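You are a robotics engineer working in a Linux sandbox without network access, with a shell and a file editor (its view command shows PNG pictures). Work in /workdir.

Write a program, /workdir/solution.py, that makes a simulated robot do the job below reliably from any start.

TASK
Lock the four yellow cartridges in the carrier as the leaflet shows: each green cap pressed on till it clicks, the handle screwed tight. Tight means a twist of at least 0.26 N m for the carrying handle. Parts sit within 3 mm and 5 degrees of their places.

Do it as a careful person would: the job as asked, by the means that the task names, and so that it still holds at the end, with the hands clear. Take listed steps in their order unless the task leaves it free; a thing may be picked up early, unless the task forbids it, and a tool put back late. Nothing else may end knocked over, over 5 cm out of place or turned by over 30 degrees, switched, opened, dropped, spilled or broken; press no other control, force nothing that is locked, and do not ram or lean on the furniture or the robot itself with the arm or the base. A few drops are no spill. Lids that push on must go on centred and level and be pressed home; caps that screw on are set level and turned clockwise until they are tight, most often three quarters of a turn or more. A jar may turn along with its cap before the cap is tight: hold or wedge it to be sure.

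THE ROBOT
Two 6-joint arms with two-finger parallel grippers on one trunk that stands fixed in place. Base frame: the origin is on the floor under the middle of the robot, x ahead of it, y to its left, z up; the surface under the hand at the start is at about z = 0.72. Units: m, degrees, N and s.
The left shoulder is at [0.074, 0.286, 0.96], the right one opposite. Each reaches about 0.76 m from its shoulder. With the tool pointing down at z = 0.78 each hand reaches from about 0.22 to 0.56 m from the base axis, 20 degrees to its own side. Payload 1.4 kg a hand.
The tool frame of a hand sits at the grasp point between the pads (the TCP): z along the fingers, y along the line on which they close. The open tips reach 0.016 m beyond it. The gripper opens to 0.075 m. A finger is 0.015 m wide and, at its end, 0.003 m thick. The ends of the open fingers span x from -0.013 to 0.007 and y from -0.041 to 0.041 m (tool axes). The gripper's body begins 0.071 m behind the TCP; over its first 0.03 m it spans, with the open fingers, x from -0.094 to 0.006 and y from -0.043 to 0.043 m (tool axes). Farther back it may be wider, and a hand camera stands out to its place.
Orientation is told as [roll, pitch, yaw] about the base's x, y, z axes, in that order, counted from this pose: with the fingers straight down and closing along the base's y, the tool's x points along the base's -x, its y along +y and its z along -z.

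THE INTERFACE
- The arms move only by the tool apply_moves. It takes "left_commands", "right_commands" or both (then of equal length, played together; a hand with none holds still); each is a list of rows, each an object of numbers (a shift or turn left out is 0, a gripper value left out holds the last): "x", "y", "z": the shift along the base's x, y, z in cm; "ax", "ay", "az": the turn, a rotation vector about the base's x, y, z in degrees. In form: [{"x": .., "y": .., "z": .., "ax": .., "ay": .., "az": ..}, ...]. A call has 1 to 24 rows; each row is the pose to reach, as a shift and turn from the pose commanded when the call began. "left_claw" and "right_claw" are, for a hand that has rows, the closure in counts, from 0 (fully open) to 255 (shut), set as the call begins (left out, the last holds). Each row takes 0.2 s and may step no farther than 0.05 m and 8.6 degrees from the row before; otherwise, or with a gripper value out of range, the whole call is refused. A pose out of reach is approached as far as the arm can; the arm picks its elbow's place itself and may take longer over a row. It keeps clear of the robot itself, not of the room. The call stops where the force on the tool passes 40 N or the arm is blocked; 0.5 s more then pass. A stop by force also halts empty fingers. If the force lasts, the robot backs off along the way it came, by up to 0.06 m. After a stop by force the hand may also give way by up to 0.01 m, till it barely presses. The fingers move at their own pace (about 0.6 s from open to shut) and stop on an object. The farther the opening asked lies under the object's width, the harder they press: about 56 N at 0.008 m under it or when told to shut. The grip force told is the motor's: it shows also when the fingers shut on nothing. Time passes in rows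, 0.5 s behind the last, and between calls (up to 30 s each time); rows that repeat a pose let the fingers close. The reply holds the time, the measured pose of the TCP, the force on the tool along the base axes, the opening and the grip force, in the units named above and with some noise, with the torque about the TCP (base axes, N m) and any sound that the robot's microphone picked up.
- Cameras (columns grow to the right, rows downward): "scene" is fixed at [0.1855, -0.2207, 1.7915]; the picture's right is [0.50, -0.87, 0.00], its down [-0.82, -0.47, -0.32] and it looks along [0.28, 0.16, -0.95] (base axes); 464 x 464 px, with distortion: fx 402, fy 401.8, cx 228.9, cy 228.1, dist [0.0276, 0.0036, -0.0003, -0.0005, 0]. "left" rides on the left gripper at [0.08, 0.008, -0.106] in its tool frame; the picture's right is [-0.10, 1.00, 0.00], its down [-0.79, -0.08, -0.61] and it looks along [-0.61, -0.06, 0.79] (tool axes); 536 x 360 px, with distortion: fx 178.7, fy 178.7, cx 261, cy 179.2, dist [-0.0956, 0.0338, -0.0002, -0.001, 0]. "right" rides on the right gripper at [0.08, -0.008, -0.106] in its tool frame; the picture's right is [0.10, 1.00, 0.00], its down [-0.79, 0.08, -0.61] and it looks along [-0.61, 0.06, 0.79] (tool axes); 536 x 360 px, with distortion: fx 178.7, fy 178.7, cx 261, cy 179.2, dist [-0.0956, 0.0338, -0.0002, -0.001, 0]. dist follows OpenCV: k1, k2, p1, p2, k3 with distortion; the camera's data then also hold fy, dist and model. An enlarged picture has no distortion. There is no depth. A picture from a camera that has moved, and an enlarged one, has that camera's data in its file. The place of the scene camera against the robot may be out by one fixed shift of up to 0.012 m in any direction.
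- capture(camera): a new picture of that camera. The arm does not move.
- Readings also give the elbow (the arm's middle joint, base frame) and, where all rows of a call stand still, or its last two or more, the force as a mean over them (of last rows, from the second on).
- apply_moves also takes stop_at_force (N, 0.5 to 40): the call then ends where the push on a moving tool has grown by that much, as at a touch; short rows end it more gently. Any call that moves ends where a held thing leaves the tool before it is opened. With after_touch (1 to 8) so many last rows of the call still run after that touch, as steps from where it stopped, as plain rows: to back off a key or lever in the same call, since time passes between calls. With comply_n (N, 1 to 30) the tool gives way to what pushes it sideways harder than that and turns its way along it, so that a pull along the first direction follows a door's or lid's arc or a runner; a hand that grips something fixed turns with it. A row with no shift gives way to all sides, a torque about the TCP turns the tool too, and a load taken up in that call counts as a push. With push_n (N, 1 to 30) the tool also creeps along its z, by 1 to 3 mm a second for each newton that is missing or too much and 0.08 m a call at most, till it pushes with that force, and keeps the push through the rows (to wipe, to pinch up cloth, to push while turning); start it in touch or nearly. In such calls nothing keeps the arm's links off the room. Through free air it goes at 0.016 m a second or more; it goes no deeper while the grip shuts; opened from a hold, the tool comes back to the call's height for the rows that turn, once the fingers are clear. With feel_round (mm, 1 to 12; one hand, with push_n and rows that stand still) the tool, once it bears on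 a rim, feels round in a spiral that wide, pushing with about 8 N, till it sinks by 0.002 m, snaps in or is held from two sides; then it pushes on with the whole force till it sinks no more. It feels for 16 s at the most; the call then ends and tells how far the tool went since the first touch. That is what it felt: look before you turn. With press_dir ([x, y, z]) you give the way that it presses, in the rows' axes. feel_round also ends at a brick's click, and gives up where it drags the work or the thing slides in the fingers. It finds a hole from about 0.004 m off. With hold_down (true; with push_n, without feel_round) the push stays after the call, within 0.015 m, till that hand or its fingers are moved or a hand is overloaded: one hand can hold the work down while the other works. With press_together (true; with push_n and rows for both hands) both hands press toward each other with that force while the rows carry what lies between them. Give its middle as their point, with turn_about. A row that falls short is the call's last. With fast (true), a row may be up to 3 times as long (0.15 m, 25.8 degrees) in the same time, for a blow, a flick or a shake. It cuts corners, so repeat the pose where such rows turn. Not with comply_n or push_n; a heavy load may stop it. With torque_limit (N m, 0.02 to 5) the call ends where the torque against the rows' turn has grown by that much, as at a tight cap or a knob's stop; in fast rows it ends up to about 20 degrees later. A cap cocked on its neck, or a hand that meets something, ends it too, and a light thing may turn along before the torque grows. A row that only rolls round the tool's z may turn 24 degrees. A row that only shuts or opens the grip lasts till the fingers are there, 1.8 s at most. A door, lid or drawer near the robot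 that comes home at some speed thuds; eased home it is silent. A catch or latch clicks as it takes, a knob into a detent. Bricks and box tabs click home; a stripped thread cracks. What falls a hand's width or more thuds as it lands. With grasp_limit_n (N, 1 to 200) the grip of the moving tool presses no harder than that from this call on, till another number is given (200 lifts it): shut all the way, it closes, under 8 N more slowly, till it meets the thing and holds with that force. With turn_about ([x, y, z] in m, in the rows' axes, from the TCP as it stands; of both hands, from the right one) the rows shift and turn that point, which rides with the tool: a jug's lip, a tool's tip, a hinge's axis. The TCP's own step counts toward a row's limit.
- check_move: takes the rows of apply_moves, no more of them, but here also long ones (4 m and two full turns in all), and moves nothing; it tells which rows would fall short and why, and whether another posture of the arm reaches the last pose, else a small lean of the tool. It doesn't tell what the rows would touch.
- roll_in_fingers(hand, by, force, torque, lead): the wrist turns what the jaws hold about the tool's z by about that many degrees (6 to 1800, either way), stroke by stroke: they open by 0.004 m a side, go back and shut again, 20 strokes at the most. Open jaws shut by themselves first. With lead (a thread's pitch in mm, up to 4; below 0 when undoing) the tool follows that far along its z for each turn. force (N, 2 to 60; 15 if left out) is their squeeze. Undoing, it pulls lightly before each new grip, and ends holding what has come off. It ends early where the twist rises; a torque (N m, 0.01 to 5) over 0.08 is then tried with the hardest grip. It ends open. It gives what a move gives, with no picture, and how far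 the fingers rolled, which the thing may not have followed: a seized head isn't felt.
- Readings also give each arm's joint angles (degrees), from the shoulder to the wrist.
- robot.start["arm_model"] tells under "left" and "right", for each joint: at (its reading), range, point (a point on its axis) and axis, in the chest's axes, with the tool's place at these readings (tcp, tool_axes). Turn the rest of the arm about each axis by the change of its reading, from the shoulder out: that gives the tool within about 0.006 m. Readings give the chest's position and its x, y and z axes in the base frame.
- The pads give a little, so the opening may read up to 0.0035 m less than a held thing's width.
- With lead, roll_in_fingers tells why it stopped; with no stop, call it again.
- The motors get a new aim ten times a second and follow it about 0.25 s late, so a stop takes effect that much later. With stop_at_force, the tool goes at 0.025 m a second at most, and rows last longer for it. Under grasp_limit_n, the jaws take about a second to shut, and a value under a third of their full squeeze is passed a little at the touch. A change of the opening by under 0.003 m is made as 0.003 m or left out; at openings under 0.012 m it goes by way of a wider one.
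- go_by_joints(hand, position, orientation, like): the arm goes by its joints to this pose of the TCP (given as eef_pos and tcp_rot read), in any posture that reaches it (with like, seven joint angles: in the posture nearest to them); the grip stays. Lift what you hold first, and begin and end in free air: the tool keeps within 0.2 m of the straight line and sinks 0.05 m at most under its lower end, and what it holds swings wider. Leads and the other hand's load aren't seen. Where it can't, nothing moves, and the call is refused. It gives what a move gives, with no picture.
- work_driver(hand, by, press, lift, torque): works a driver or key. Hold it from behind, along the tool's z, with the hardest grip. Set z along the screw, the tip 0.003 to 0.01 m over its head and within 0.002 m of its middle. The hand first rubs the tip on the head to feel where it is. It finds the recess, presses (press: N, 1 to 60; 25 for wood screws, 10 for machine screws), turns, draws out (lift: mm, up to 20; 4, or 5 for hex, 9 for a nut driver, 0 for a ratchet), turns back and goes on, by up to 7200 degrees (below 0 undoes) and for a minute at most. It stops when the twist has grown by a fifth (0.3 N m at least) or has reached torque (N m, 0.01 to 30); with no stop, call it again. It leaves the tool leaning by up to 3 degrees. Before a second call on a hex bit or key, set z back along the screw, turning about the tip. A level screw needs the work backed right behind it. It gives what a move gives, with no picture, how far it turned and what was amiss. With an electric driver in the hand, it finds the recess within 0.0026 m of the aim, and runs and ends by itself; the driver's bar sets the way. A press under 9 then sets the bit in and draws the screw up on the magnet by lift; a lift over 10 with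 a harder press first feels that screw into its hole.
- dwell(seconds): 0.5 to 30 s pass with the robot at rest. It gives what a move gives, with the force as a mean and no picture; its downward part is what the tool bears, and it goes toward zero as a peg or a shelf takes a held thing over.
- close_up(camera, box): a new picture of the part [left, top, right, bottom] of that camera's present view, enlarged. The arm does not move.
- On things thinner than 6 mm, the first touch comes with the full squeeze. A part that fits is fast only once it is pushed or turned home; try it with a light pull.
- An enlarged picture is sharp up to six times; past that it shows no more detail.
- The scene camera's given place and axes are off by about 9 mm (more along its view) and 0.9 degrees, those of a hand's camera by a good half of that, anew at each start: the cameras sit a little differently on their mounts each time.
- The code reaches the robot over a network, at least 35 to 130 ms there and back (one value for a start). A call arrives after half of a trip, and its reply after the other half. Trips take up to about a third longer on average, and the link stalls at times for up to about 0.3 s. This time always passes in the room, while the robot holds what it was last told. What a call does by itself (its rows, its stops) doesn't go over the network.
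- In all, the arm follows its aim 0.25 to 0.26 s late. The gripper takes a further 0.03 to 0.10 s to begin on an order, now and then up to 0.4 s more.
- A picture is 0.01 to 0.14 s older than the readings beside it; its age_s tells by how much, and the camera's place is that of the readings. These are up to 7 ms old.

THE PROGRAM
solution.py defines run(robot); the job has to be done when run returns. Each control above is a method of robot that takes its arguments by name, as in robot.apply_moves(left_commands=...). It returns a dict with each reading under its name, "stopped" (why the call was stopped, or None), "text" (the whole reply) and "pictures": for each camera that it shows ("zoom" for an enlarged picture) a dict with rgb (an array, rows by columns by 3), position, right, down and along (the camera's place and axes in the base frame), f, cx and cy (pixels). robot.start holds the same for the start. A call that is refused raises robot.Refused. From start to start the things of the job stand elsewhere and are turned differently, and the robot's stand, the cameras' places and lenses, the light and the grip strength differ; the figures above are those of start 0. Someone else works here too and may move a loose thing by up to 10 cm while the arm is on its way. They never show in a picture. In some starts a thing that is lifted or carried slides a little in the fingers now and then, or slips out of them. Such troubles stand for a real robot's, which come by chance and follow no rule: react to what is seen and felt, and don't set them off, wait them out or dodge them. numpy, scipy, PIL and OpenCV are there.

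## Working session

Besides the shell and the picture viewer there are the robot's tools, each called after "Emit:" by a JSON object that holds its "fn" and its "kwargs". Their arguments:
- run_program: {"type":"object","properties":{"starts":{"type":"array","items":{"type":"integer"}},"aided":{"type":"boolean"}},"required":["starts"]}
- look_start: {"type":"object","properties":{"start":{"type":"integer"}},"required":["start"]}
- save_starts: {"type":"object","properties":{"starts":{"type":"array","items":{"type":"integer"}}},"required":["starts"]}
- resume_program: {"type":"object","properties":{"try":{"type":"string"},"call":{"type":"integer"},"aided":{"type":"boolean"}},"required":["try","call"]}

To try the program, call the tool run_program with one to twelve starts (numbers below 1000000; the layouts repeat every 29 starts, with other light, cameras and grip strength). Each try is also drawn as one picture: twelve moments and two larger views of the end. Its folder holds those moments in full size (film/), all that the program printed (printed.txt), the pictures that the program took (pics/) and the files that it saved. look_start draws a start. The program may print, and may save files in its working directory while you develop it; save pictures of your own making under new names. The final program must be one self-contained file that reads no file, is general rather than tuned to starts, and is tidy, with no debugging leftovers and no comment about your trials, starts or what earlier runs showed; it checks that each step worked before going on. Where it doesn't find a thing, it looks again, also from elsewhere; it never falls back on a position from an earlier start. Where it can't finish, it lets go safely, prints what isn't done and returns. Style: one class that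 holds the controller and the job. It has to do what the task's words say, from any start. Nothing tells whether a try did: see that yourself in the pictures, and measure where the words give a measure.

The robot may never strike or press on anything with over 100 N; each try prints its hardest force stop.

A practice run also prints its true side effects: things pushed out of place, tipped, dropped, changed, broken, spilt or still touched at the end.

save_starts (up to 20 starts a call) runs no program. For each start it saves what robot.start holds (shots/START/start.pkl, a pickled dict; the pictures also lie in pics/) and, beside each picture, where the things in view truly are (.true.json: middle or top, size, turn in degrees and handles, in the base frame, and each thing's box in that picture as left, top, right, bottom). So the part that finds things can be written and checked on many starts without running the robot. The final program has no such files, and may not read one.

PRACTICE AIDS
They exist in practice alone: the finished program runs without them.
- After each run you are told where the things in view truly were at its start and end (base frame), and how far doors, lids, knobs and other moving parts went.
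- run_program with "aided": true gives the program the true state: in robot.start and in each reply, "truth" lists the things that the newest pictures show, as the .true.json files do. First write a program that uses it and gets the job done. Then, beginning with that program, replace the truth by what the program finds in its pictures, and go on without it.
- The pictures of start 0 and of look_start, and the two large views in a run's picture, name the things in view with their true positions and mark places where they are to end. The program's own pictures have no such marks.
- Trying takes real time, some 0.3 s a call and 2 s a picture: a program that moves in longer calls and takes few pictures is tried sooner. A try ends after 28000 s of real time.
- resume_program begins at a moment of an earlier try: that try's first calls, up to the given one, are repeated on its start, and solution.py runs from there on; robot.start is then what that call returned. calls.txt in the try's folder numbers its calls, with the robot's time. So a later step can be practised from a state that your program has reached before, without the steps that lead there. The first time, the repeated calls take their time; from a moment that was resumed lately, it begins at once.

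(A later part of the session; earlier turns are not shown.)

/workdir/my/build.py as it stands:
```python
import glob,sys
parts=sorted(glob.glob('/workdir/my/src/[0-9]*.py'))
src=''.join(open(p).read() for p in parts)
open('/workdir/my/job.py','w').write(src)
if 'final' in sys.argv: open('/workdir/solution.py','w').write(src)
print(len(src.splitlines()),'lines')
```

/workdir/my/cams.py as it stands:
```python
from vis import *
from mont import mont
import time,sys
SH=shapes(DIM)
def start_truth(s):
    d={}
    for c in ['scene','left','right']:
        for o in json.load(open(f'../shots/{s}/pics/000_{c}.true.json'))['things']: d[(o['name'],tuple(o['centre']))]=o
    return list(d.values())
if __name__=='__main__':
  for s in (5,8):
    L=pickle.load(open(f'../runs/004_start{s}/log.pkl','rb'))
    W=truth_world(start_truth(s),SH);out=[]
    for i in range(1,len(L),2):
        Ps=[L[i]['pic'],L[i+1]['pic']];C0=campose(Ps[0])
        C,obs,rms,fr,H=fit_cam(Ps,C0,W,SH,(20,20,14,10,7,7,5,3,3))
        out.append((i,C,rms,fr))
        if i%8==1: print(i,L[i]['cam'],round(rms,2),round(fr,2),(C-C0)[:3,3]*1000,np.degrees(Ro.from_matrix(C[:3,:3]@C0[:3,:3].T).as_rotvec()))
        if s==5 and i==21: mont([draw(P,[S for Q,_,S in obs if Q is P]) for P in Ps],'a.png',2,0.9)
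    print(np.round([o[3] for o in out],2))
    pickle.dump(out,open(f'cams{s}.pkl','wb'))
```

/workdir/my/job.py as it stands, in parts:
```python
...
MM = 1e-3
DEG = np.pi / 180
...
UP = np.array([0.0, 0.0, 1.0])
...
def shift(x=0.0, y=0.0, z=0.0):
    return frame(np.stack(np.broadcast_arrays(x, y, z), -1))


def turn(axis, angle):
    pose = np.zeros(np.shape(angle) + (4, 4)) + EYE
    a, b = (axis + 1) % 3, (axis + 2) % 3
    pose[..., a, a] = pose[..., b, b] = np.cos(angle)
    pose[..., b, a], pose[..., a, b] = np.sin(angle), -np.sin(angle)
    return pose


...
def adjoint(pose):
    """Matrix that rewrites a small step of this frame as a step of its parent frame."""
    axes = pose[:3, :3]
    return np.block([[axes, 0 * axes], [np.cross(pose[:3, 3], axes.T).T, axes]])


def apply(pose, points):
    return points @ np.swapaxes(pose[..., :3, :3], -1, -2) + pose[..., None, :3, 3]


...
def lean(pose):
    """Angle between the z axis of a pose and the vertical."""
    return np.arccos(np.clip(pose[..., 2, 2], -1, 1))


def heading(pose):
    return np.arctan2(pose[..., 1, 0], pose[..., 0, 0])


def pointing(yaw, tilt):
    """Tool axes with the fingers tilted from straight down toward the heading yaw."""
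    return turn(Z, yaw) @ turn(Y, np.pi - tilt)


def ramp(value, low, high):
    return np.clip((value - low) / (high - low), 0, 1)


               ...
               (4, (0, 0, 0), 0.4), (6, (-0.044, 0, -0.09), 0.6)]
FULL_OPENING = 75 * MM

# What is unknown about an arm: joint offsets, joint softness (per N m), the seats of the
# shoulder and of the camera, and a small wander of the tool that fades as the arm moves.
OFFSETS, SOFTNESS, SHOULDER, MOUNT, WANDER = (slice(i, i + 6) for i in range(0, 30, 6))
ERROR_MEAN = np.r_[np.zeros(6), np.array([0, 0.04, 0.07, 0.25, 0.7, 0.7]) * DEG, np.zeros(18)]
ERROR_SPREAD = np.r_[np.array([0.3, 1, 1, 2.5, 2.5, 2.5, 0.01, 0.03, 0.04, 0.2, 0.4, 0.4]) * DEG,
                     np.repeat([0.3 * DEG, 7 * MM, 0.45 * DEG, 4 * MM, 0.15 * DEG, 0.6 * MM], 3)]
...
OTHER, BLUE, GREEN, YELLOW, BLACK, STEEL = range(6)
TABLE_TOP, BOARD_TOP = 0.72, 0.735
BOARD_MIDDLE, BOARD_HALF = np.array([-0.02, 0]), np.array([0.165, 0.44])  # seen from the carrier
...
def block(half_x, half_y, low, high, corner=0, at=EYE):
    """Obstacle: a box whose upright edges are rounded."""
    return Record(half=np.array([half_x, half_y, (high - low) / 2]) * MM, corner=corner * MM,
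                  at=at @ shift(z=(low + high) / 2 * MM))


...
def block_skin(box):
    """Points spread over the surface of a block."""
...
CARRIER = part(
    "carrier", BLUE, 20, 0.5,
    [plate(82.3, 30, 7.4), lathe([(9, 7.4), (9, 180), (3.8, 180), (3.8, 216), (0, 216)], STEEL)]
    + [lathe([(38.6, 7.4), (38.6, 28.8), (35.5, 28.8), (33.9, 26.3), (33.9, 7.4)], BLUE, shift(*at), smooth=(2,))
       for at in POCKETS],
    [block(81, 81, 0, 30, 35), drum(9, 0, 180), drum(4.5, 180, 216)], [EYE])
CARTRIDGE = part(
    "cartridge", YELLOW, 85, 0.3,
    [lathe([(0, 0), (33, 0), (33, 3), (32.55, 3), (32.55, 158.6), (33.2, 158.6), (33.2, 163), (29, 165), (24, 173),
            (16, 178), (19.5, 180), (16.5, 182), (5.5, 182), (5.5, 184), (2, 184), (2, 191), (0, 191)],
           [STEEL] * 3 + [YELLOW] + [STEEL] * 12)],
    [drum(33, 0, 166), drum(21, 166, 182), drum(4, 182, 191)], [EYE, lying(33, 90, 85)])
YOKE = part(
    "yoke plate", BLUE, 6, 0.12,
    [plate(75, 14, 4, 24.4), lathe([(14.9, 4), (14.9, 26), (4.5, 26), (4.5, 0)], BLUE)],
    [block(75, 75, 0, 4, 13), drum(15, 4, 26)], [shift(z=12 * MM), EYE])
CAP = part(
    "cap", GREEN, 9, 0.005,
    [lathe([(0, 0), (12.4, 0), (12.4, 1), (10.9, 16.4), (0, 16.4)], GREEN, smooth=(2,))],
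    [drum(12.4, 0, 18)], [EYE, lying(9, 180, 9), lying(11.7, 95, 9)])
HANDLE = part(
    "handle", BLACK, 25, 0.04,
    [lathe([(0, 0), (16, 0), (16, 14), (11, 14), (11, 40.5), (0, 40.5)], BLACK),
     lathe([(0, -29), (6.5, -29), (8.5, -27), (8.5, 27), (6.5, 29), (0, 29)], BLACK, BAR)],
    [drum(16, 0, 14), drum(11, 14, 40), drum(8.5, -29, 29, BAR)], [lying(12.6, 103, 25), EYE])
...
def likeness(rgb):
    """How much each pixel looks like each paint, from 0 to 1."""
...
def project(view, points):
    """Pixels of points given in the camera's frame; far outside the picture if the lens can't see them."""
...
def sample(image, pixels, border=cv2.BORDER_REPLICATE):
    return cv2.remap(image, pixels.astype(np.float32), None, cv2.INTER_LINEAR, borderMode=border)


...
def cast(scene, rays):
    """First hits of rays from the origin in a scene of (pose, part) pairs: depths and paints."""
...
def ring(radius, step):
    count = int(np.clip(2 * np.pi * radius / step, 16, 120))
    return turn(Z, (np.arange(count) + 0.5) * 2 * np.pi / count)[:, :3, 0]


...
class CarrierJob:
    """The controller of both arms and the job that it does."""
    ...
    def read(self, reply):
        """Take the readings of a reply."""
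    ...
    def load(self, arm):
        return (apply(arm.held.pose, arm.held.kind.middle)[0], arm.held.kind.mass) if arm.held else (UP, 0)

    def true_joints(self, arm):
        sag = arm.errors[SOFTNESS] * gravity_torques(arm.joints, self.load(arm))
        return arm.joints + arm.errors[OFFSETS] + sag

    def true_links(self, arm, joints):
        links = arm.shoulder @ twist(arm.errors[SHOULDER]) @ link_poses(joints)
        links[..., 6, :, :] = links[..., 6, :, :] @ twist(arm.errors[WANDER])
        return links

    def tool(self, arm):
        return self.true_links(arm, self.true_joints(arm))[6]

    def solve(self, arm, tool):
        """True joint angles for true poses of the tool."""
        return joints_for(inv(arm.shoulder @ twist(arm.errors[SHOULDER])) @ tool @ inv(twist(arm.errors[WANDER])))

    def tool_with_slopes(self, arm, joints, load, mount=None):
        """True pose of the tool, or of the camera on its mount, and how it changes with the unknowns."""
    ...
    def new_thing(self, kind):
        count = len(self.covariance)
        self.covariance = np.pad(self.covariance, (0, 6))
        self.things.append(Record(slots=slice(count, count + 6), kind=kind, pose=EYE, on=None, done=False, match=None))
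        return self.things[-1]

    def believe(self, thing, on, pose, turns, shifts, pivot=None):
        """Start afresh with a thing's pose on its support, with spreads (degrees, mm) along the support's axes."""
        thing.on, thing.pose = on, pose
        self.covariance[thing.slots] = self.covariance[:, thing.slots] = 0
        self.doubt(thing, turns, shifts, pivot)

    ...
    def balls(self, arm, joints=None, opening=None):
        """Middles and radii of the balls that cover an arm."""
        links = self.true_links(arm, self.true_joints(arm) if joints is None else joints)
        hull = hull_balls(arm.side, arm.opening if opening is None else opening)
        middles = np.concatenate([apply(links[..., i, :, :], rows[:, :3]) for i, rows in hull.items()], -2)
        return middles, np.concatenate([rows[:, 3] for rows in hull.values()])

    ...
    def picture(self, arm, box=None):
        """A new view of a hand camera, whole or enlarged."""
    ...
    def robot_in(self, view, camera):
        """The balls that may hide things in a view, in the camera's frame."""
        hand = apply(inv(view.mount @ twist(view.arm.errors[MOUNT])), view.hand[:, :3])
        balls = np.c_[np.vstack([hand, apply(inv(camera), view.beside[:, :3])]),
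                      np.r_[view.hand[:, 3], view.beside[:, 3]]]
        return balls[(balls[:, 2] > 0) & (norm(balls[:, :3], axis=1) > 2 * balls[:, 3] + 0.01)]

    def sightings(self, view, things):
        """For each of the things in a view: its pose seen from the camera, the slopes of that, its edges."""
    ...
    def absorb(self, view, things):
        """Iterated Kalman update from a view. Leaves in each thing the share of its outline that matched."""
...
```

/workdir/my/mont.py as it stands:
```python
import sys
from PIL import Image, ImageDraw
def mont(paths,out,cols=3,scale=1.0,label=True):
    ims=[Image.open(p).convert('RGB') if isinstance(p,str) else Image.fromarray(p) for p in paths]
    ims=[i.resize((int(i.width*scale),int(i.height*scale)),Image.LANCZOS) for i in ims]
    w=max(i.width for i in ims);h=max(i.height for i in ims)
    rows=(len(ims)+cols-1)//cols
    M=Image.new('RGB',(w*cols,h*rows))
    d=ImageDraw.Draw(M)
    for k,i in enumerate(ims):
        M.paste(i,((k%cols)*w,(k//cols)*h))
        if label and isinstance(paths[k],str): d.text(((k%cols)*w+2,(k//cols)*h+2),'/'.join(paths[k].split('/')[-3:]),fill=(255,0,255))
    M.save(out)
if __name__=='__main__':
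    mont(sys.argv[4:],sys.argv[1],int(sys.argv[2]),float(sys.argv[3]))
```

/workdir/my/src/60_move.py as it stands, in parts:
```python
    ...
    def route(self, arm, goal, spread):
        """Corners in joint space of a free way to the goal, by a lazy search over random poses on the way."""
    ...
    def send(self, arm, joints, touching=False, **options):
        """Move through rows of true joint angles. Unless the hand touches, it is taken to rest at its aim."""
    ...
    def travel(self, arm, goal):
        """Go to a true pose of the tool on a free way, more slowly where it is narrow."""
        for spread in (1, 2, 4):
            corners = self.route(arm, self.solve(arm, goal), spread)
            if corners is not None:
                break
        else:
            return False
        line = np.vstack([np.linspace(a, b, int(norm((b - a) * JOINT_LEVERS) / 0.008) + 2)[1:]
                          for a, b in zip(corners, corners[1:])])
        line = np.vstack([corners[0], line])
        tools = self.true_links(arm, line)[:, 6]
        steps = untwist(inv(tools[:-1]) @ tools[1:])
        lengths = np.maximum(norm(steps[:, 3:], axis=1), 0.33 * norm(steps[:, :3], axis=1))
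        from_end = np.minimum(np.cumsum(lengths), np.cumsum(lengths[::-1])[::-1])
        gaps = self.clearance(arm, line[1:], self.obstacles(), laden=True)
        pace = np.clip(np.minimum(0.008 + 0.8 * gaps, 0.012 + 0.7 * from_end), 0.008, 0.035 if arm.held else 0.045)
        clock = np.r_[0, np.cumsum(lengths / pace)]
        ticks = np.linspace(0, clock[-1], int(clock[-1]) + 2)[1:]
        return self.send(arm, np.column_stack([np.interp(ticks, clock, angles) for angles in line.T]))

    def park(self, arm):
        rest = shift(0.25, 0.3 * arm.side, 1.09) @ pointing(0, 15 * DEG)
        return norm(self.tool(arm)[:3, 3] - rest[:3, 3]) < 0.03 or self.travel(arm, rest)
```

```bash
cd /workdir/my; cat > pick_survey.py <<'E'
from job import *
import pickle
np.set_printoptions(precision=3,suppress=True,linewidth=170)
views,start=pickle.load(open('../runs/007_start0/views.pkl','rb'))
J=CarrierJob(Record(start=start));a=J.arms[0];v=views[0];v.arm=a
print(v.mount,v.focal,v.centre,v.distortion)
rng=np.random.default_rng(0)
G=np.array([[x,y,0.745] for x in np.arange(0.19,0.76,0.03) for y in np.arange(-0.45,0.46,0.03)])
W=np.where(G[:,0]<0.66,1,0.6)*np.where(np.abs(G[:,1])<0.4,1,0.7)
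mirror=np.arange(len(G)).reshape(-1,31)[:,::-1].ravel()
K=np.array([[x,y,0.75] for x in(0.33,0.43,0.53) for y in(-0.1,0,0.1)])
def vis(P,C):
    Yc=apply(inv(C),P);u=project(v,Yc);d=norm(Yc,axis=1)
    ok=(u[:,0]>12)&(u[:,0]<524)&(u[:,1]>10)&(u[:,1]<350)
    b=np.c_[apply(inv(v.mount),v.hand[:,:3]),v.hand[:,3]];b=b[(b[:,2]>0)&(norm(b[:,:3],axis=1)>2*b[:,3]+0.01)]
    ah=(Yc/d[:,None])@b[:,:3].T;ok&=~(((b[:,:3]**2).sum(1)-ah**2<(b[:,3]+0.004)**2)&(ah>0)).any(1)
    t=(0.905-C[2,3])/(P[:,2]-C[2,3]);ok&=C[0,3]+t*(P[:,0]-C[0,3])>0.18
    return ok*ramp(d,0.75,0.5)
C=[]
while len(C)<2500:
    q=np.round(rng.uniform([-65,-15,-45,60,-45,-108],[25,40,25,82,45,108])/5)*5;q[3]=min(q[3],82);q=q*DEG
    p,r=J.balls(a,q);T=J.true_links(a,q)[6]
    if (p[:,2]-r).min()<0.985 or T[2,3]>1.1 or (p[:,1]+r).max()>0.44 or (p[:,1]-r).min()<-0.08 or p[:,0].max()>0.56: continue
    cam,S=J.tool_with_slopes(a,q,(UP,0),v.mount)
    if vis(K,cam).mean()<0.55: continue
    w=vis(G,cam);_,St=J.tool_with_slopes(a,q,(UP,0))
    S=S[:,:24];N=np.diag(np.repeat([0.3*DEG,1.5*MM],3)**2)
    Sw=adjoint(cam)@S;Sw=np.c_[S,adjoint(inv(cam))]
    C.append((q,w+w[mirror],Sw.T@inv(N)@Sw,T,vis(K,cam).mean()))
P0=np.diag(np.r_[ERROR_SPREAD[:24],np.repeat([0.1*DEG,10*MM],3)]**2)
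tests=[]
for x,y,z,yaw,tilt in[(0.3,0.2,0.89,-20,45),(0.5,0.35,0.89,0,45),(0.5,-0.07,0.92,-40,45),(0.35,0.1,0.75,-30,10)]:
    T=shift(x,y,z)@pointing(yaw*DEG,tilt*DEG);q=J.solve(a,T);_,St=J.tool_with_slopes(a,q,(UP,0));_,Sc=J.tool_with_slopes(a,q,(UP,0),v.mount)
    tests.append(np.c_[(St-adjoint(v.mount)@Sc)[3:,:24],np.zeros((3,6))])
def val(I):
    P=inv(inv(P0)+sum(C[i][2] for i in I));cov=(W*(1-0.55**sum(C[i][1] for i in I))).sum()/W.sum()
    e=np.sqrt(np.mean([np.trace(t@P@t.T) for t in tests]))*1000
    return cov-0.05*e,cov,e
I=list(range(5))
for it in range(3):
    for k in range(5):
        I[k]=max(range(len(C)),key=lambda i:val(I[:k]+[i]+I[k+1:])[0])
    print(val(I))
for i in I: print(np.round(C[i][0]/DEG),C[i][3][:3,3],round(C[i][4],2))
print(np.round(sum(C[i][1] for i in I).reshape(-1,31)[::2,15::2],1))
E
time python3 pick_survey.py
```

```text
[[-0.098 -0.789 -0.606  0.079]
 [ 0.995 -0.077 -0.061  0.008]
 [ 0.001 -0.609  0.793 -0.107]
 [ 0.     0.     0.     1.   ]] [178.7 178.7] [261.  179.2] [-0.096  0.034 -0.    -0.001  0.   ]
(np.float64(0.8371536486946676), np.float64(0.9232152663816331), np.float64(1.7212323537393108))
(np.float64(0.8469396333792522), np.float64(0.9410762740046792), np.float64(1.8827328125085407))
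(np.float64(0.8469396333792522), np.float64(0.9410762740046792), np.float64(1.8827328125085407))
[-55.   0.  20.  60.  40. 105.] [0.353 0.124 1.027] 0.78
[-35.  15.  -5.  70.  30.  30.] [0.396 0.19  1.021] 0.76
[ -25.   35.  -30.   75.  -40. -100.] [ 0.416 -0.021  1.045] 0.56
[-50.  20. -10.  65.  30. 105.] [0.424 0.052 1.038] 0.78
[-35.  20. -10.  60. -45.  10.] [ 0.314 -0.015  1.025] 0.56
[[ 4.   4.   3.9  5.6  5.9  4.2  4.2  3.4]
 [ 8.   6.   4.9  5.7  6.3  5.5  4.6  3.8]
 [ 4.   6.   6.   6.8  5.4  5.9  5.4  4.1]
 [ 8.   7.   5.   6.   5.8  5.5  5.7  3.6]
 [ 8.   6.   7.   6.   5.8  6.2  5.5  3.5]
 [ 8.   7.   7.   6.9  6.6  6.   5.3  3.7]
 [10.   7.9  6.7  6.8  6.4  5.8  5.   3.5]
 [ 5.8  6.7  7.5  6.5  6.   5.3  4.5  3.4]
 [ 5.2  7.1  6.7  5.9  5.3  4.6  3.5  2.1]
 [ 4.4  6.   5.6  4.1  4.3  2.9  2.1  1.5]]
real	0m14.168s
user	0m13.917s
sys	0m0.452s
```

```bash
cd /workdir/my; python3 - <<'E'
p='src/60_move.py';s=open(p).read()
s=s.replace('''"""Go to a true pose of the tool on a free way, more slowly where it is narrow."""
        for spread in (1, 2, 4):
            corners = self.route(arm, self.solve(arm, goal), spread)''','''"""Go to true joint angles on a free way, more slowly where it is narrow."""
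        for spread in (1, 2, 4):
            corners = self.route(arm, goal, spread)''')
s=s.replace('''        rest = shift(0.25, 0.3 * arm.side, 1.09) @ pointing(0, 15 * DEG)
        return norm(self.tool(arm)[:3, 3] - rest[:3, 3]) < 0.03 or self.travel(arm, rest)
''','''        return np.abs(arm.joints - PARKED).max() < 4 * DEG or self.travel(arm, self.true_joints(arm) - arm.joints + PARKED)
''')
open(p,'w').write(s)
p='src/10_head.py';s=open(p).read()
s=s.replace('''FULL_OPENING = 75 * MM
''','''FULL_OPENING = 75 * MM
PARKED = np.array([0, -20, 10, 75, 0, 0]) * DEG
OUTLOOKS = np.array([[-35, 15, -5, 70, 30, 30], [-55, 0, 20, 60, 40, 105], [-5, 20, -15, 75, 15, 90],
                     [-35, 20, -10, 60, -45, 10], [-25, 35, -30, 75, -40, -100]]) * DEG  # for the left arm
''')
open(p,'w').write(s)
E
python3 build.py; cat > ../solution.py <<'E'
import sys; sys.path.insert(0,'/workdir/my')
from job import *
import pickle,time
np.set_printoptions(precision=3,suppress=True,linewidth=170)
def run(robot):
    J=CarrierJob(robot);views=[];T={}
    for a in J.arms:
        for k in range(1): J.send(a,np.linspace(J.true_joints(a),J.true_joints(a)+np.array([0,-5,-3,-6,0,0])*DEG,4)[1:])
    J.furniture.append(block(600,50,0,2000,at=shift(0.4,-0.52)))
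    for a in J.arms[::-1]: J.park(a)
    for a in J.arms:
        for q in OUTLOOKS:
            q=q*[a.side,1,1,1,a.side,a.side];ok=J.travel(a,q)
            v=J.picture(a);v.like=None;v.image=np.round(v.image).astype(np.uint8);v.arm=a.name;views.append(v)
            if not ok or np.abs(J.true_joints(a)-q).max()>3*DEG: print(a.name,ok,q/DEG,J.true_joints(a)/DEG,J.reply['stopped'])
        J.park(a)
    pickle.dump((views,{k:v for k,v in robot.start.items() if k not in('pictures',)}),open('views.pkl','wb'))
E
```

```text
824 lines
```

Emit:
{"fn": "run_program", "kwargs": {"starts": [0,3,4], "aided": true}}

```text
start 0: the program ran to its end; ended at 47 s after 26 calls; force stops 0; side effects: none; picture: runs/008_start0/film.png
truly, at the start (base frame, m): yellow gas cartridge middle [0.726, 0.217, 0.754], turned 90.0 degrees; yellow gas cartridge middle [0.54, 0.343, 0.83], turned -17.0 degrees; yellow gas cartridge middle [0.323, 0.152, 0.83], turned 93.0 degrees; yellow gas cartridge middle [0.392, 0.368, 0.83], turned -105.0 degrees; yoke plate middle [0.485, -0.365, 0.76], turned -90.0 degrees; carrying handle middle [0.538, -0.238, 0.748], turned -92.0 degrees; green stem cap middle [0.468, -0.229, 0.744], turned 24.0 degrees; green stem cap middle [0.593, -0.318, 0.744], turned -9.0 degrees; green stem cap middle [0.441, -0.147, 0.744], turned 76.0 degrees; green stem cap middle [0.332, -0.22, 0.744], turned -143.0 degrees; carrier base middle [0.455, -0.03, 0.843], turned -90.0 degrees; cartridge board middle [0.435, -0.03, 0.733], turned -90.0 degrees
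truly, at the end (base frame, m): yellow gas cartridge middle [0.726, 0.217, 0.754], turned 90.0 degrees; yellow gas cartridge middle [0.54, 0.343, 0.83], turned -17.0 degrees; yellow gas cartridge middle [0.323, 0.152, 0.83], turned 93.0 degrees; yellow gas cartridge middle [0.392, 0.368, 0.83], turned -105.0 degrees; yoke plate middle [0.485, -0.365, 0.76], turned -90.0 degrees; carrying handle middle [0.538, -0.238, 0.748], turned -92.0 degrees; green stem cap middle [0.468, -0.229, 0.744], turned 24.0 degrees; green stem cap middle [0.593, -0.318, 0.744], turned -9.0 degrees; green stem cap middle [0.441, -0.147, 0.744], turned 76.0 degrees; green stem cap middle [0.332, -0.22, 0.744], turned -143.0 degrees

start 3: the program ran to its end; ended at 46 s after 26 calls; force stops 0; side effects: none; picture: runs/008_start3/film.png
truly, at the start (base frame, m): yellow gas cartridge middle [0.481, 0.422, 0.83], turned -8.0 degrees; yellow gas cartridge middle [0.468, 0.114, 0.768], turned 74.0 degrees; yellow gas cartridge middle [0.225, 0.193, 0.83], turned 166.0 degrees; yellow gas cartridge middle [0.326, 0.439, 0.83], turned -110.0 degrees; yoke plate middle [0.385, -0.315, 0.76], turned -90.0 degrees; carrying handle middle [0.226, -0.124, 0.748], turned -31.0 degrees; green stem cap middle [0.408, -0.101, 0.744], turned 99.0 degrees; green stem cap middle [0.482, -0.193, 0.744], turned -154.0 degrees; green stem cap middle [0.469, -0.032, 0.744], turned -167.0 degrees; green stem cap middle [0.221, -0.008, 0.744], turned 3.0 degrees; carrier base middle [0.355, 0.02, 0.843], turned -90.0 degrees; cartridge board middle [0.335, 0.02, 0.733], turned -90.0 degrees; carrier leaflet middle [0.66, -0.196, 0.853], turned -87.0 degrees
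truly, at the end (base frame, m): yellow gas cartridge middle [0.481, 0.422, 0.83], turned -8.0 degrees; yellow gas cartridge middle [0.468, 0.114, 0.768], turned 74.0 degrees; yellow gas cartridge middle [0.225, 0.193, 0.83], turned 166.0 degrees; yellow gas cartridge middle [0.326, 0.439, 0.83], turned -110.0 degrees; yoke plate middle [0.385, -0.315, 0.76], turned -90.0 degrees; carrying handle middle [0.226, -0.124, 0.748], turned -31.0 degrees; green stem cap middle [0.408, -0.101, 0.744], turned 99.0 degrees; green stem cap middle [0.482, -0.193, 0.744], turned -154.0 degrees; green stem cap middle [0.469, -0.032, 0.744], turned -167.0 degrees; green stem cap middle [0.221, -0.008, 0.744], turned 3.0 degrees; carrier base middle [0.355, 0.02, 0.843], turned -90.0 degrees; cartridge board middle [0.335, 0.02, 0.733], turned -90.0 degrees

start 4: the program ran to its end; ended at 47 s after 26 calls; force stops 0; side effects: none; picture: runs/008_start4/film.png
truly, at the start (base frame, m): yellow gas cartridge middle [0.739, 0.259, 0.753], turned 93.0 degrees; yellow gas cartridge middle [0.734, 0.135, 0.753], turned 92.0 degrees; yellow gas cartridge middle [0.436, 0.161, 0.83], turned 179.0 degrees; yellow gas cartridge middle [0.306, 0.188, 0.83], turned -156.0 degrees; yoke plate middle [0.485, -0.315, 0.76], turned -90.0 degrees; carrying handle middle [0.298, -0.168, 0.748], turned 161.0 degrees; green stem cap middle [0.593, -0.25, 0.744], turned 30.0 degrees; green stem cap middle [0.278, -0.113, 0.744], turned 177.0 degrees; green stem cap middle [0.362, -0.115, 0.744], turned 39.0 degrees; green stem cap middle [0.507, -0.193, 0.744], turned 179.0 degrees; carrier base middle [0.455, 0.02, 0.843], turned -90.0 degrees; cartridge board middle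 [0.435, 0.02, 0.733], turned -90.0 degrees; carrier leaflet middle [0.76, -0.183, 0.853], turned -84.0 degrees
truly, at the end (base frame, m): yellow gas cartridge middle [0.739, 0.259, 0.753], turned 93.0 degrees; yellow gas cartridge middle [0.734, 0.135, 0.753], turned 92.0 degrees; yellow gas cartridge middle [0.436, 0.161, 0.83], turned 179.0 degrees; yellow gas cartridge middle [0.306, 0.188, 0.83], turned -156.0 degrees; yoke plate middle [0.485, -0.315, 0.76], turned -90.0 degrees; carrying handle middle [0.298, -0.168, 0.748], turned 161.0 degrees; green stem cap middle [0.593, -0.25, 0.744], turned 30.0 degrees; green stem cap middle [0.278, -0.113, 0.744], turned 177.0 degrees; green stem cap middle [0.362, -0.115, 0.744], turned 39.0 degrees; green stem cap middle [0.507, -0.193, 0.744], turned 179.0 degrees
```

```bash
cd /workdir/my; python3 - <<'E'
import pickle
from mont import mont
v,_=pickle.load(open('../runs/008_start4/views.pkl','rb'))
w,_=pickle.load(open('../runs/008_start3/views.pkl','rb'))
mont([x.image for x in v+w[:1]+w[8:9]],'a.png',3,0.85)
E
```

```text
(no output)
```

View /workdir/my/a.png

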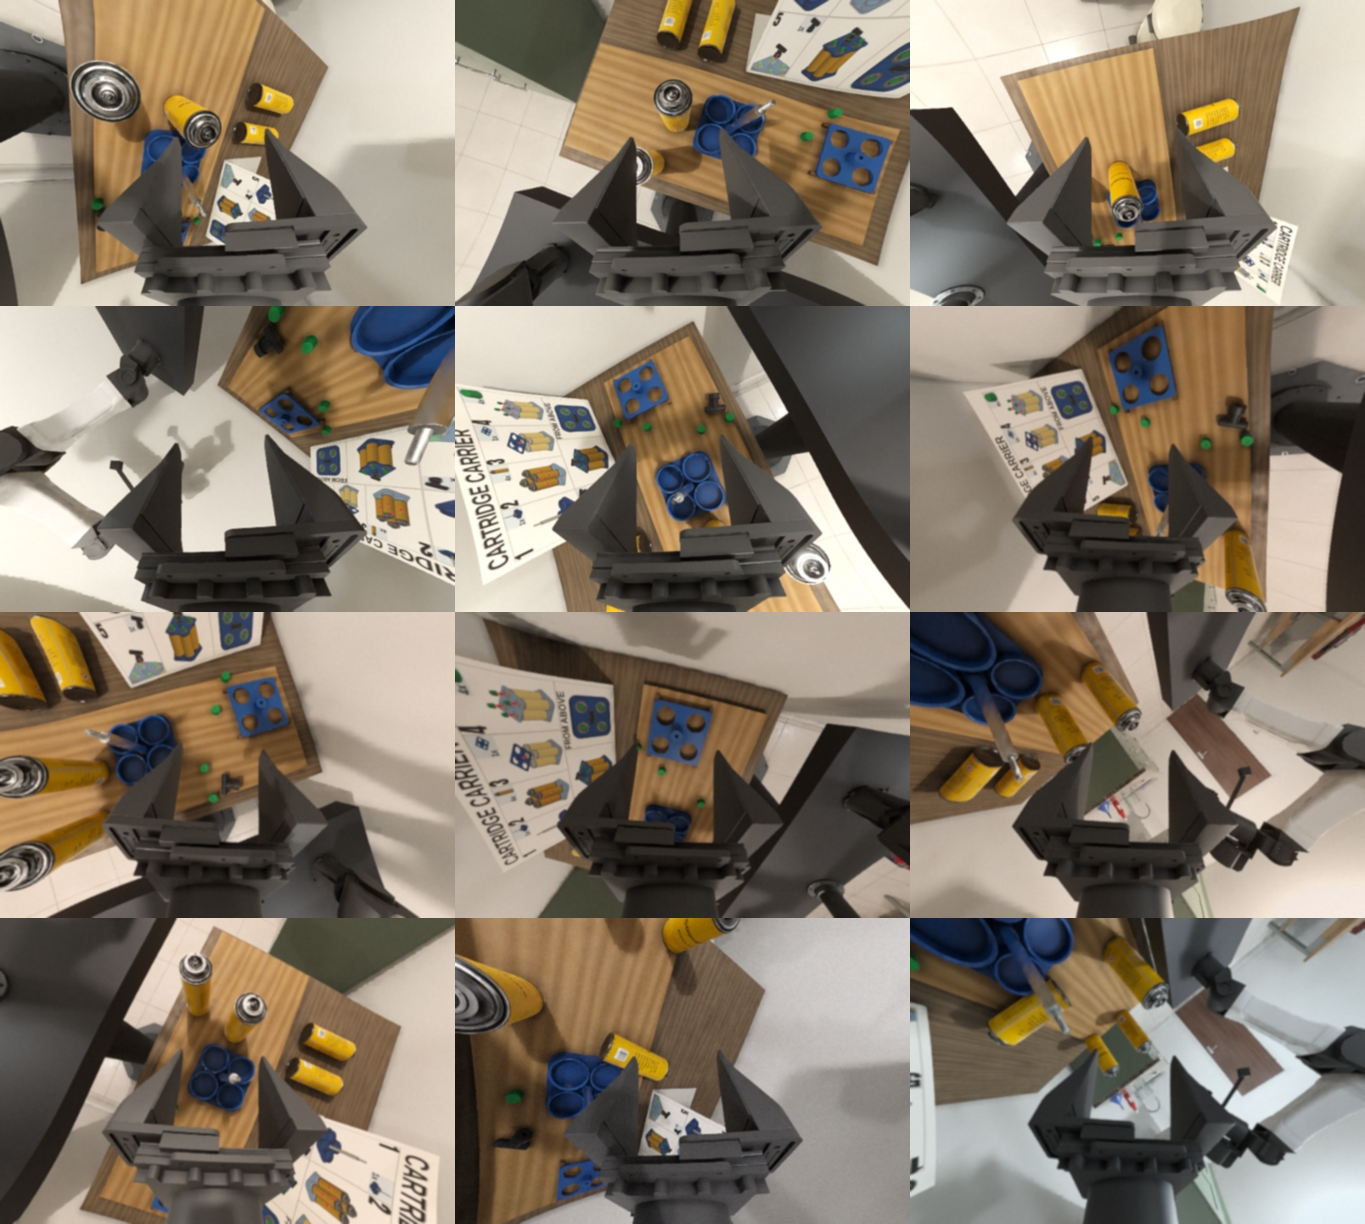

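```bash
cd /workdir/my
cat >> src/30_vision.py <<'E'

CELL = 3 * MM
TABLE_CELLS = np.stack(np.meshgrid(np.arange(0.13, 0.86, CELL), np.arange(-0.54, 0.62, CELL), indexing="ij"), -1)


def footprints(kind, rest):
    """Headings of a part at rest, each with a filter that answers to its patch on a map of the table."""
    reach = int(norm(apply(rest, kind.skin)[:, :2], axis=1).max() / CELL) + 6
    cells = np.stack(np.meshgrid(*[np.arange(-reach, reach + 1) * CELL] * 2, indexing="ij"), -1)
    rays = np.c_[cells.reshape(-1, 2), np.full(cells.size // 2, -9.0)]
    level = lean(rest) % np.pi < DEG
    span = 360 if not level else 1 if kind.solids[0].profile is not None else 90
    for angle in np.arange(0, span, 10) * DEG:
        paint = cast([(shift(z=-9.0) @ turn(Z, angle) @ rest, kind)], rays)[1].reshape(cells.shape[:2])
        inside = (paint != OTHER if level else paint == kind.colour).astype(np.uint8)
        around = cv2.dilate(inside, np.ones((9, 9))) - cv2.dilate(inside, np.ones((3, 3)))
        yield angle, (inside / inside.sum() - 0.7 * around / around.sum()).astype(np.float32)

E
cat > src/50_find.py <<'E'
    # ------------------------------------------------------------ finding things

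    def inside_board(self, places):
        """How far places (x, y) lie within the rim of the board."""
        if self.board is None:
            return np.ones(np.shape(places)[:-1])
        return (BOARD_HALF - np.abs((places - self.board[:2, 3]) @ self.board[:2, :2])).min(-1)

    def floor(self, places):
        return np.where(self.inside_board(places) > 0, BOARD_TOP, TABLE_TOP)

    def unexplained(self, view, colour):
        """Weight of each pixel as evidence for a colour: none where the robot or a known thing shows."""
        camera = self.camera(view)[0]
        mask = np.ones(view.image.shape[:2], np.uint8)
        balls = self.robot_in(view, camera)
        for ball in balls[balls[:, 2] > 0.3 * norm(balls[:, :3], axis=1)]:
            rim = ball[:3] + (ball[3] + 3 * MM) * np.cross(ring(1, 1), ball[:3] / norm(ball[:3]))
            cv2.fillConvexPoly(mask, cv2.convexHull(project(view, rim).astype(np.int32)), 0)
        for thing, box in ((thing, box) for thing in self.things for box in thing.kind.blocks):
            points = apply(inv(camera) @ self.pose(thing), block_skin(box))
            if points[:, 2].min() > 0.01:
                cv2.fillConvexPoly(mask, cv2.convexHull(project(view, points).astype(np.int32)), 0)
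        return cv2.erode(mask, np.ones((3, 3))).astype(np.float32)

    def overhead(self, views, masks, colour, height):
        """Map of the table: how well the views agree on a colour at a height over it."""
        points = np.dstack([TABLE_CELLS, self.floor(TABLE_CELLS) + height])
        total, weight = 0, 0.4
        for view, mask in zip(views, masks):
            camera = self.camera(view)[0]
            pixels = project(view, apply(inv(camera), points))
            seen = sample(mask, pixels, cv2.BORDER_CONSTANT) * ramp(norm(points - camera[:3, 3], axis=2), 0.95, 0.55)
            total, weight = total + seen * sample(np.ascontiguousarray(view.like[..., colour]), pixels), weight + seen
        return (total / weight).astype(np.float32)

    def guesses(self, kind, views):
        """Places where a part may rest, likeliest first: each a score and the poses that fit there."""
        masks = [self.unexplained(view, kind.colour) for view in views]
        scores, poses = [], []
        for rest in kind.rests:
            height = apply(rest, kind.middle)[0, 2]
            heights = height + np.array([-0.05, 0, 0.05] if height > 0.06 else [0])
            evidence = np.mean([self.overhead(views, masks, kind.colour, h) for h in heights], 0)
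            for angle, footprint in footprints(kind, rest):
                scores.append(cv2.filter2D(evidence, -1, footprint, borderType=cv2.BORDER_CONSTANT))
                poses.append(turn(Z, angle) @ rest)
        scores, poses = np.array(scores), np.array(poses)
        radius = np.ptp(kind.skin, axis=0).min() / 2 + 0.01
        for _ in range(8):
            best = np.unravel_index(scores.argmax(), scores.shape)
            if scores[best] < 0.15:
                break
            near = norm(TABLE_CELLS - TABLE_CELLS[best[1:]], axis=2) < radius
            places, rivals = TABLE_CELLS[near], scores[:, near]
            chosen = []
            for i in np.argsort(-rivals.max(1)):
                if rivals[i].max() > 0.75 * scores[best] and all(pose[:3, 2] @ poses[i][:3, 2] < 0.8 for pose in chosen):
                    place = places[rivals[i].argmax()]
                    chosen.append(shift(*place, self.floor(place)) @ poses[i])
            yield scores[best], chosen[:3]
            scores[:, near] = 0

    def rest(self, thing, pose, spread):
        """Believe that a thing rests at about this pose; a thing at the board's rim may hang over it."""
        askew = abs(self.inside_board(pose[:2, 3])) < 0.025 and lean(pose) % np.pi > DEG
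        tilt = 15 if askew else 2 if thing.kind is HANDLE else 0.15
        self.believe(thing, None, pose, (tilt, tilt, 6), (spread, spread, 6 if askew else 0.4))

    def snapshot(self):
        return (self.covariance.copy(), [arm.errors.copy() for arm in self.arms],
                [(thing, thing.on, thing.pose) for thing in self.things])

    def restore(self, snapshot):
        self.covariance = snapshot[0].copy()
        for arm, errors in zip(self.arms, snapshot[1]):
            arm.errors = errors.copy()
        for thing, on, pose in snapshot[2]:
            thing.on, thing.pose = on, pose

    def try_pose(self, thing, pose, views, spread):
        """Fit a thing from a guess in the views that show most of it; the mean match."""
        self.rest(thing, pose, spread)
        shown = [sum(len(seen.edges.points) for seen in self.sightings(view, [thing])) for view in views]
        matches = []
        for i in np.argsort(shown)[::-1][:4]:
            self.absorb(views[i], [thing])
            matches += [thing.match] if thing.match is not None else []
        return sum(matches) / (len(matches) + 0.1)

    def find(self, thing, views, spread=5):
        """Search the views for a thing that is not one of the others known. It is dropped if not found."""
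        before = self.snapshot()
        self.things.remove(thing)
        guesses = list(self.guesses(thing.kind, views))
        self.things.append(thing)
        for score, poses in guesses:
            trials = []
            for pose in poses:
                trials.append((self.try_pose(thing, pose, views, spread), self.snapshot()))
                self.restore(before)
            match, after = max(trials, key=lambda trial: trial[0])
            self.note("guess", thing, score, poses, [trial[0] for trial in trials])
            if match > 0.55:
                self.restore(after)
                return True
        self.things.remove(thing)
        return False

    def find_carrier(self, views):
        """Find the carrier in the single view that shows it best, as the arms are not yet known well."""
        best = [max([score for score, _ in self.guesses(CARRIER, [view])], default=0) for view in views]
        for i in np.argsort(best)[::-1]:
            carrier = self.new_thing(CARRIER)
            if self.find(carrier, [views[i]], 25):
                shown = [sum(len(seen.edges.points) for seen in self.sightings(view, [carrier])) for view in views]
                for j in np.argsort(shown)[::-1]:
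                    if j != i:
                        self.absorb(views[j], [carrier])
                        self.note("carrier", j, shown[j], carrier.match)
                carrier.pose = carrier.pose @ turn(Z, -np.round(heading(carrier.pose) / (90 * DEG)) * 90 * DEG)
                return carrier
        return None

    def note(self, *what):
        pass

E
python3 build.py
cat > t_find.py <<'E'
from job import *
import pickle,sys,time,glob
from cams import start_truth
from mont import mont
np.set_printoptions(precision=1,suppress=True,linewidth=170)
NAMES={'carrier base':CARRIER,'yellow gas cartridge':CARTRIDGE,'yoke plate':YOKE,'green stem cap':CAP,'carrying handle':HANDLE}
CEN={'carrier':108,'cartridge':95.5,'yoke plate':13,'cap':9,'handle':24.5}
V='-v' in sys.argv
class D(CarrierJob):
    def note(s,*w):
        if not V: return
        if w[0]=='guess': print('   guess',w[1].kind.name,round(float(w[2]),2),w[3][0][:3,3]*1000,[(round(lean(p)/DEG),round(float(m),2)) for p,m in zip(w[3],w[4])])
        else: print('  ',*w)
def overlay(J,v,scale=2):
    im=cv2.resize(np.clip(v.image,0,255).astype(np.uint8),None,fx=scale,fy=scale,interpolation=cv2.INTER_CUBIC)
    for s in J.sightings(v,J.things):
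        for u in s.edges.pixels: cv2.circle(im,tuple(np.round((u*scale+(scale-1)/2)*16).astype(int)),20,(255,0,255),-1,cv2.LINE_AA,4)
    return im
def load(path):
    views,start=pickle.load(open(path,'rb'));J=D(Record(start=start))
    for v in views: v.arm=J.arms[v.arm=='right'];v.image=v.image.astype(np.float32);v.like=likeness(v.image)
    return J,views
def compare(J,truth):
    out=[];off=0
    b=[o for o in truth if o['name']=='carrier base'][0];off=apply(J.pose(J.carrier),np.array([0,0,.108]))[0]-b['centre']
    for o in truth:
        k=NAMES.get(o['name'])
        if k is None or k is CARRIER: continue
        c=[(apply(J.pose(t),np.array([0,0,CEN[k.name]/1000]))[0]-off-o['centre'],J.pose(t)) for t in J.things if t.kind is k]
        if not c: out.append(k.name+' MISSING');continue
        e,M=min(c,key=lambda e:norm(e[0]));x=f'{k.name[:3]} {norm(e)*1000:.1f}'
        if o['tilt'] or lean(M)>0.1: x+=f"(t{lean(M)/DEG-o['tilt']:.0f},h{(np.degrees(np.arctan2(M[1,2],M[0,2]))-o['yaw']+270)%360-180:.0f})"
        out.append(x)
    return f'off {off*1000} '+' '.join(out)
if __name__=='__main__':
  for s in [a for a in sys.argv[1:] if a[0]!='-']:
    J,views=load(sorted(glob.glob(f'../runs/*_start{s}/views.pkl'))[-1]);t0=time.time()
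    J.carrier=J.find_carrier(views);J.board=J.carrier.pose@shift(*BOARD_MIDDLE);t1=time.time()
    for k in [YOKE]+[CARTRIDGE]*4+[CAP]*4+[HANDLE]: J.find(J.new_thing(k),views)
    t2=time.time();print(s,compare(J,start_truth(int(s))),f'{t1-t0:.1f}s {t2-t1:.1f}s')
    if '-p' in sys.argv: mont([overlay(J,v) for v in [views[i] for i in (0,1,4,6)]],'a.png',2,0.65)
E
python3 t_find.py 4 -v -p
```

```text
969 lines
   guess carrier 0.61 [454.  30. 735.] [(0, 0.81)]
   carrier 4 233 0.8
   carrier 8 177 0.852422907488987
   carrier 6 176 0.7711069418386491
   carrier 1 176 0.8021201413427562
   carrier 3 138 0.7081712062256809
   carrier 0 119 0.666666666666667
   carrier 2 111 0.5725490196078432
   carrier 5 74 0.8092307692307692
   carrier 7 62 0.8888888888888888
   guess yoke plate 0.83 [ 478. -318.  747.] [(0, 0.98)]
   guess cartridge 0.61 [660. 132. 753.] [(90, 0.6), (90, 0.54)]
   guess cartridge 0.6 [676.3 240.2 753. ] [(90, 0.7), (90, 0.66)]
   guess cartridge 0.34 [442. 156. 735.] [(0, 0.6), (90, 0.15), (90, 0.14)]
   guess cartridge 0.32 [316. 292. 768.] [(90, 0.14), (90, 0.1), (0, 0.51)]
   guess cartridge 0.29 [319. 162. 735.] [(0, 0.27), (90, 0.15)]
   guess cartridge 0.28 [313. 167. 768.] [(90, 0.11), (90, 0.12)]
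   guess cartridge 0.2 [324.8 213.3 768. ] [(90, 0.1), (90, 0.11)]
   guess cap 0.88 [ 290.8 -118.5  747.5] [(95, 0.79), (95, 0.87), (95, 0.8)]
   guess cap 0.87 [ 517.9 -192.2  747.5] [(95, 0.69), (95, 0.83), (95, 0.81)]
   guess cap 0.83 [ 361.6 -120.1  747.5] [(95, 0.74), (95, 0.82), (95, 0.77)]
   guess cap 0.74 [ 597.1 -266.8  732.5] [(95, 0.87), (95, 0.84), (95, 0.95)]
   guess handle 0.61 [ 295.7 -193.9  753.2] [(103, 0.63), (103, 0.44), (103, 0.38)]
4 off [ 8.5 -4.4 -0.1] car 6.1(t-0,h-1) car 4.3(t-0,h-1) car 2.1 car 134.4 yok 3.1 han 2.2(t-1,h-1) cap 4.3(t92,h0) cap 4.1(t95,h123) cap 5.0(t95,h-106) cap 4.7(t95,h-68) 1.8s 8.4s
```

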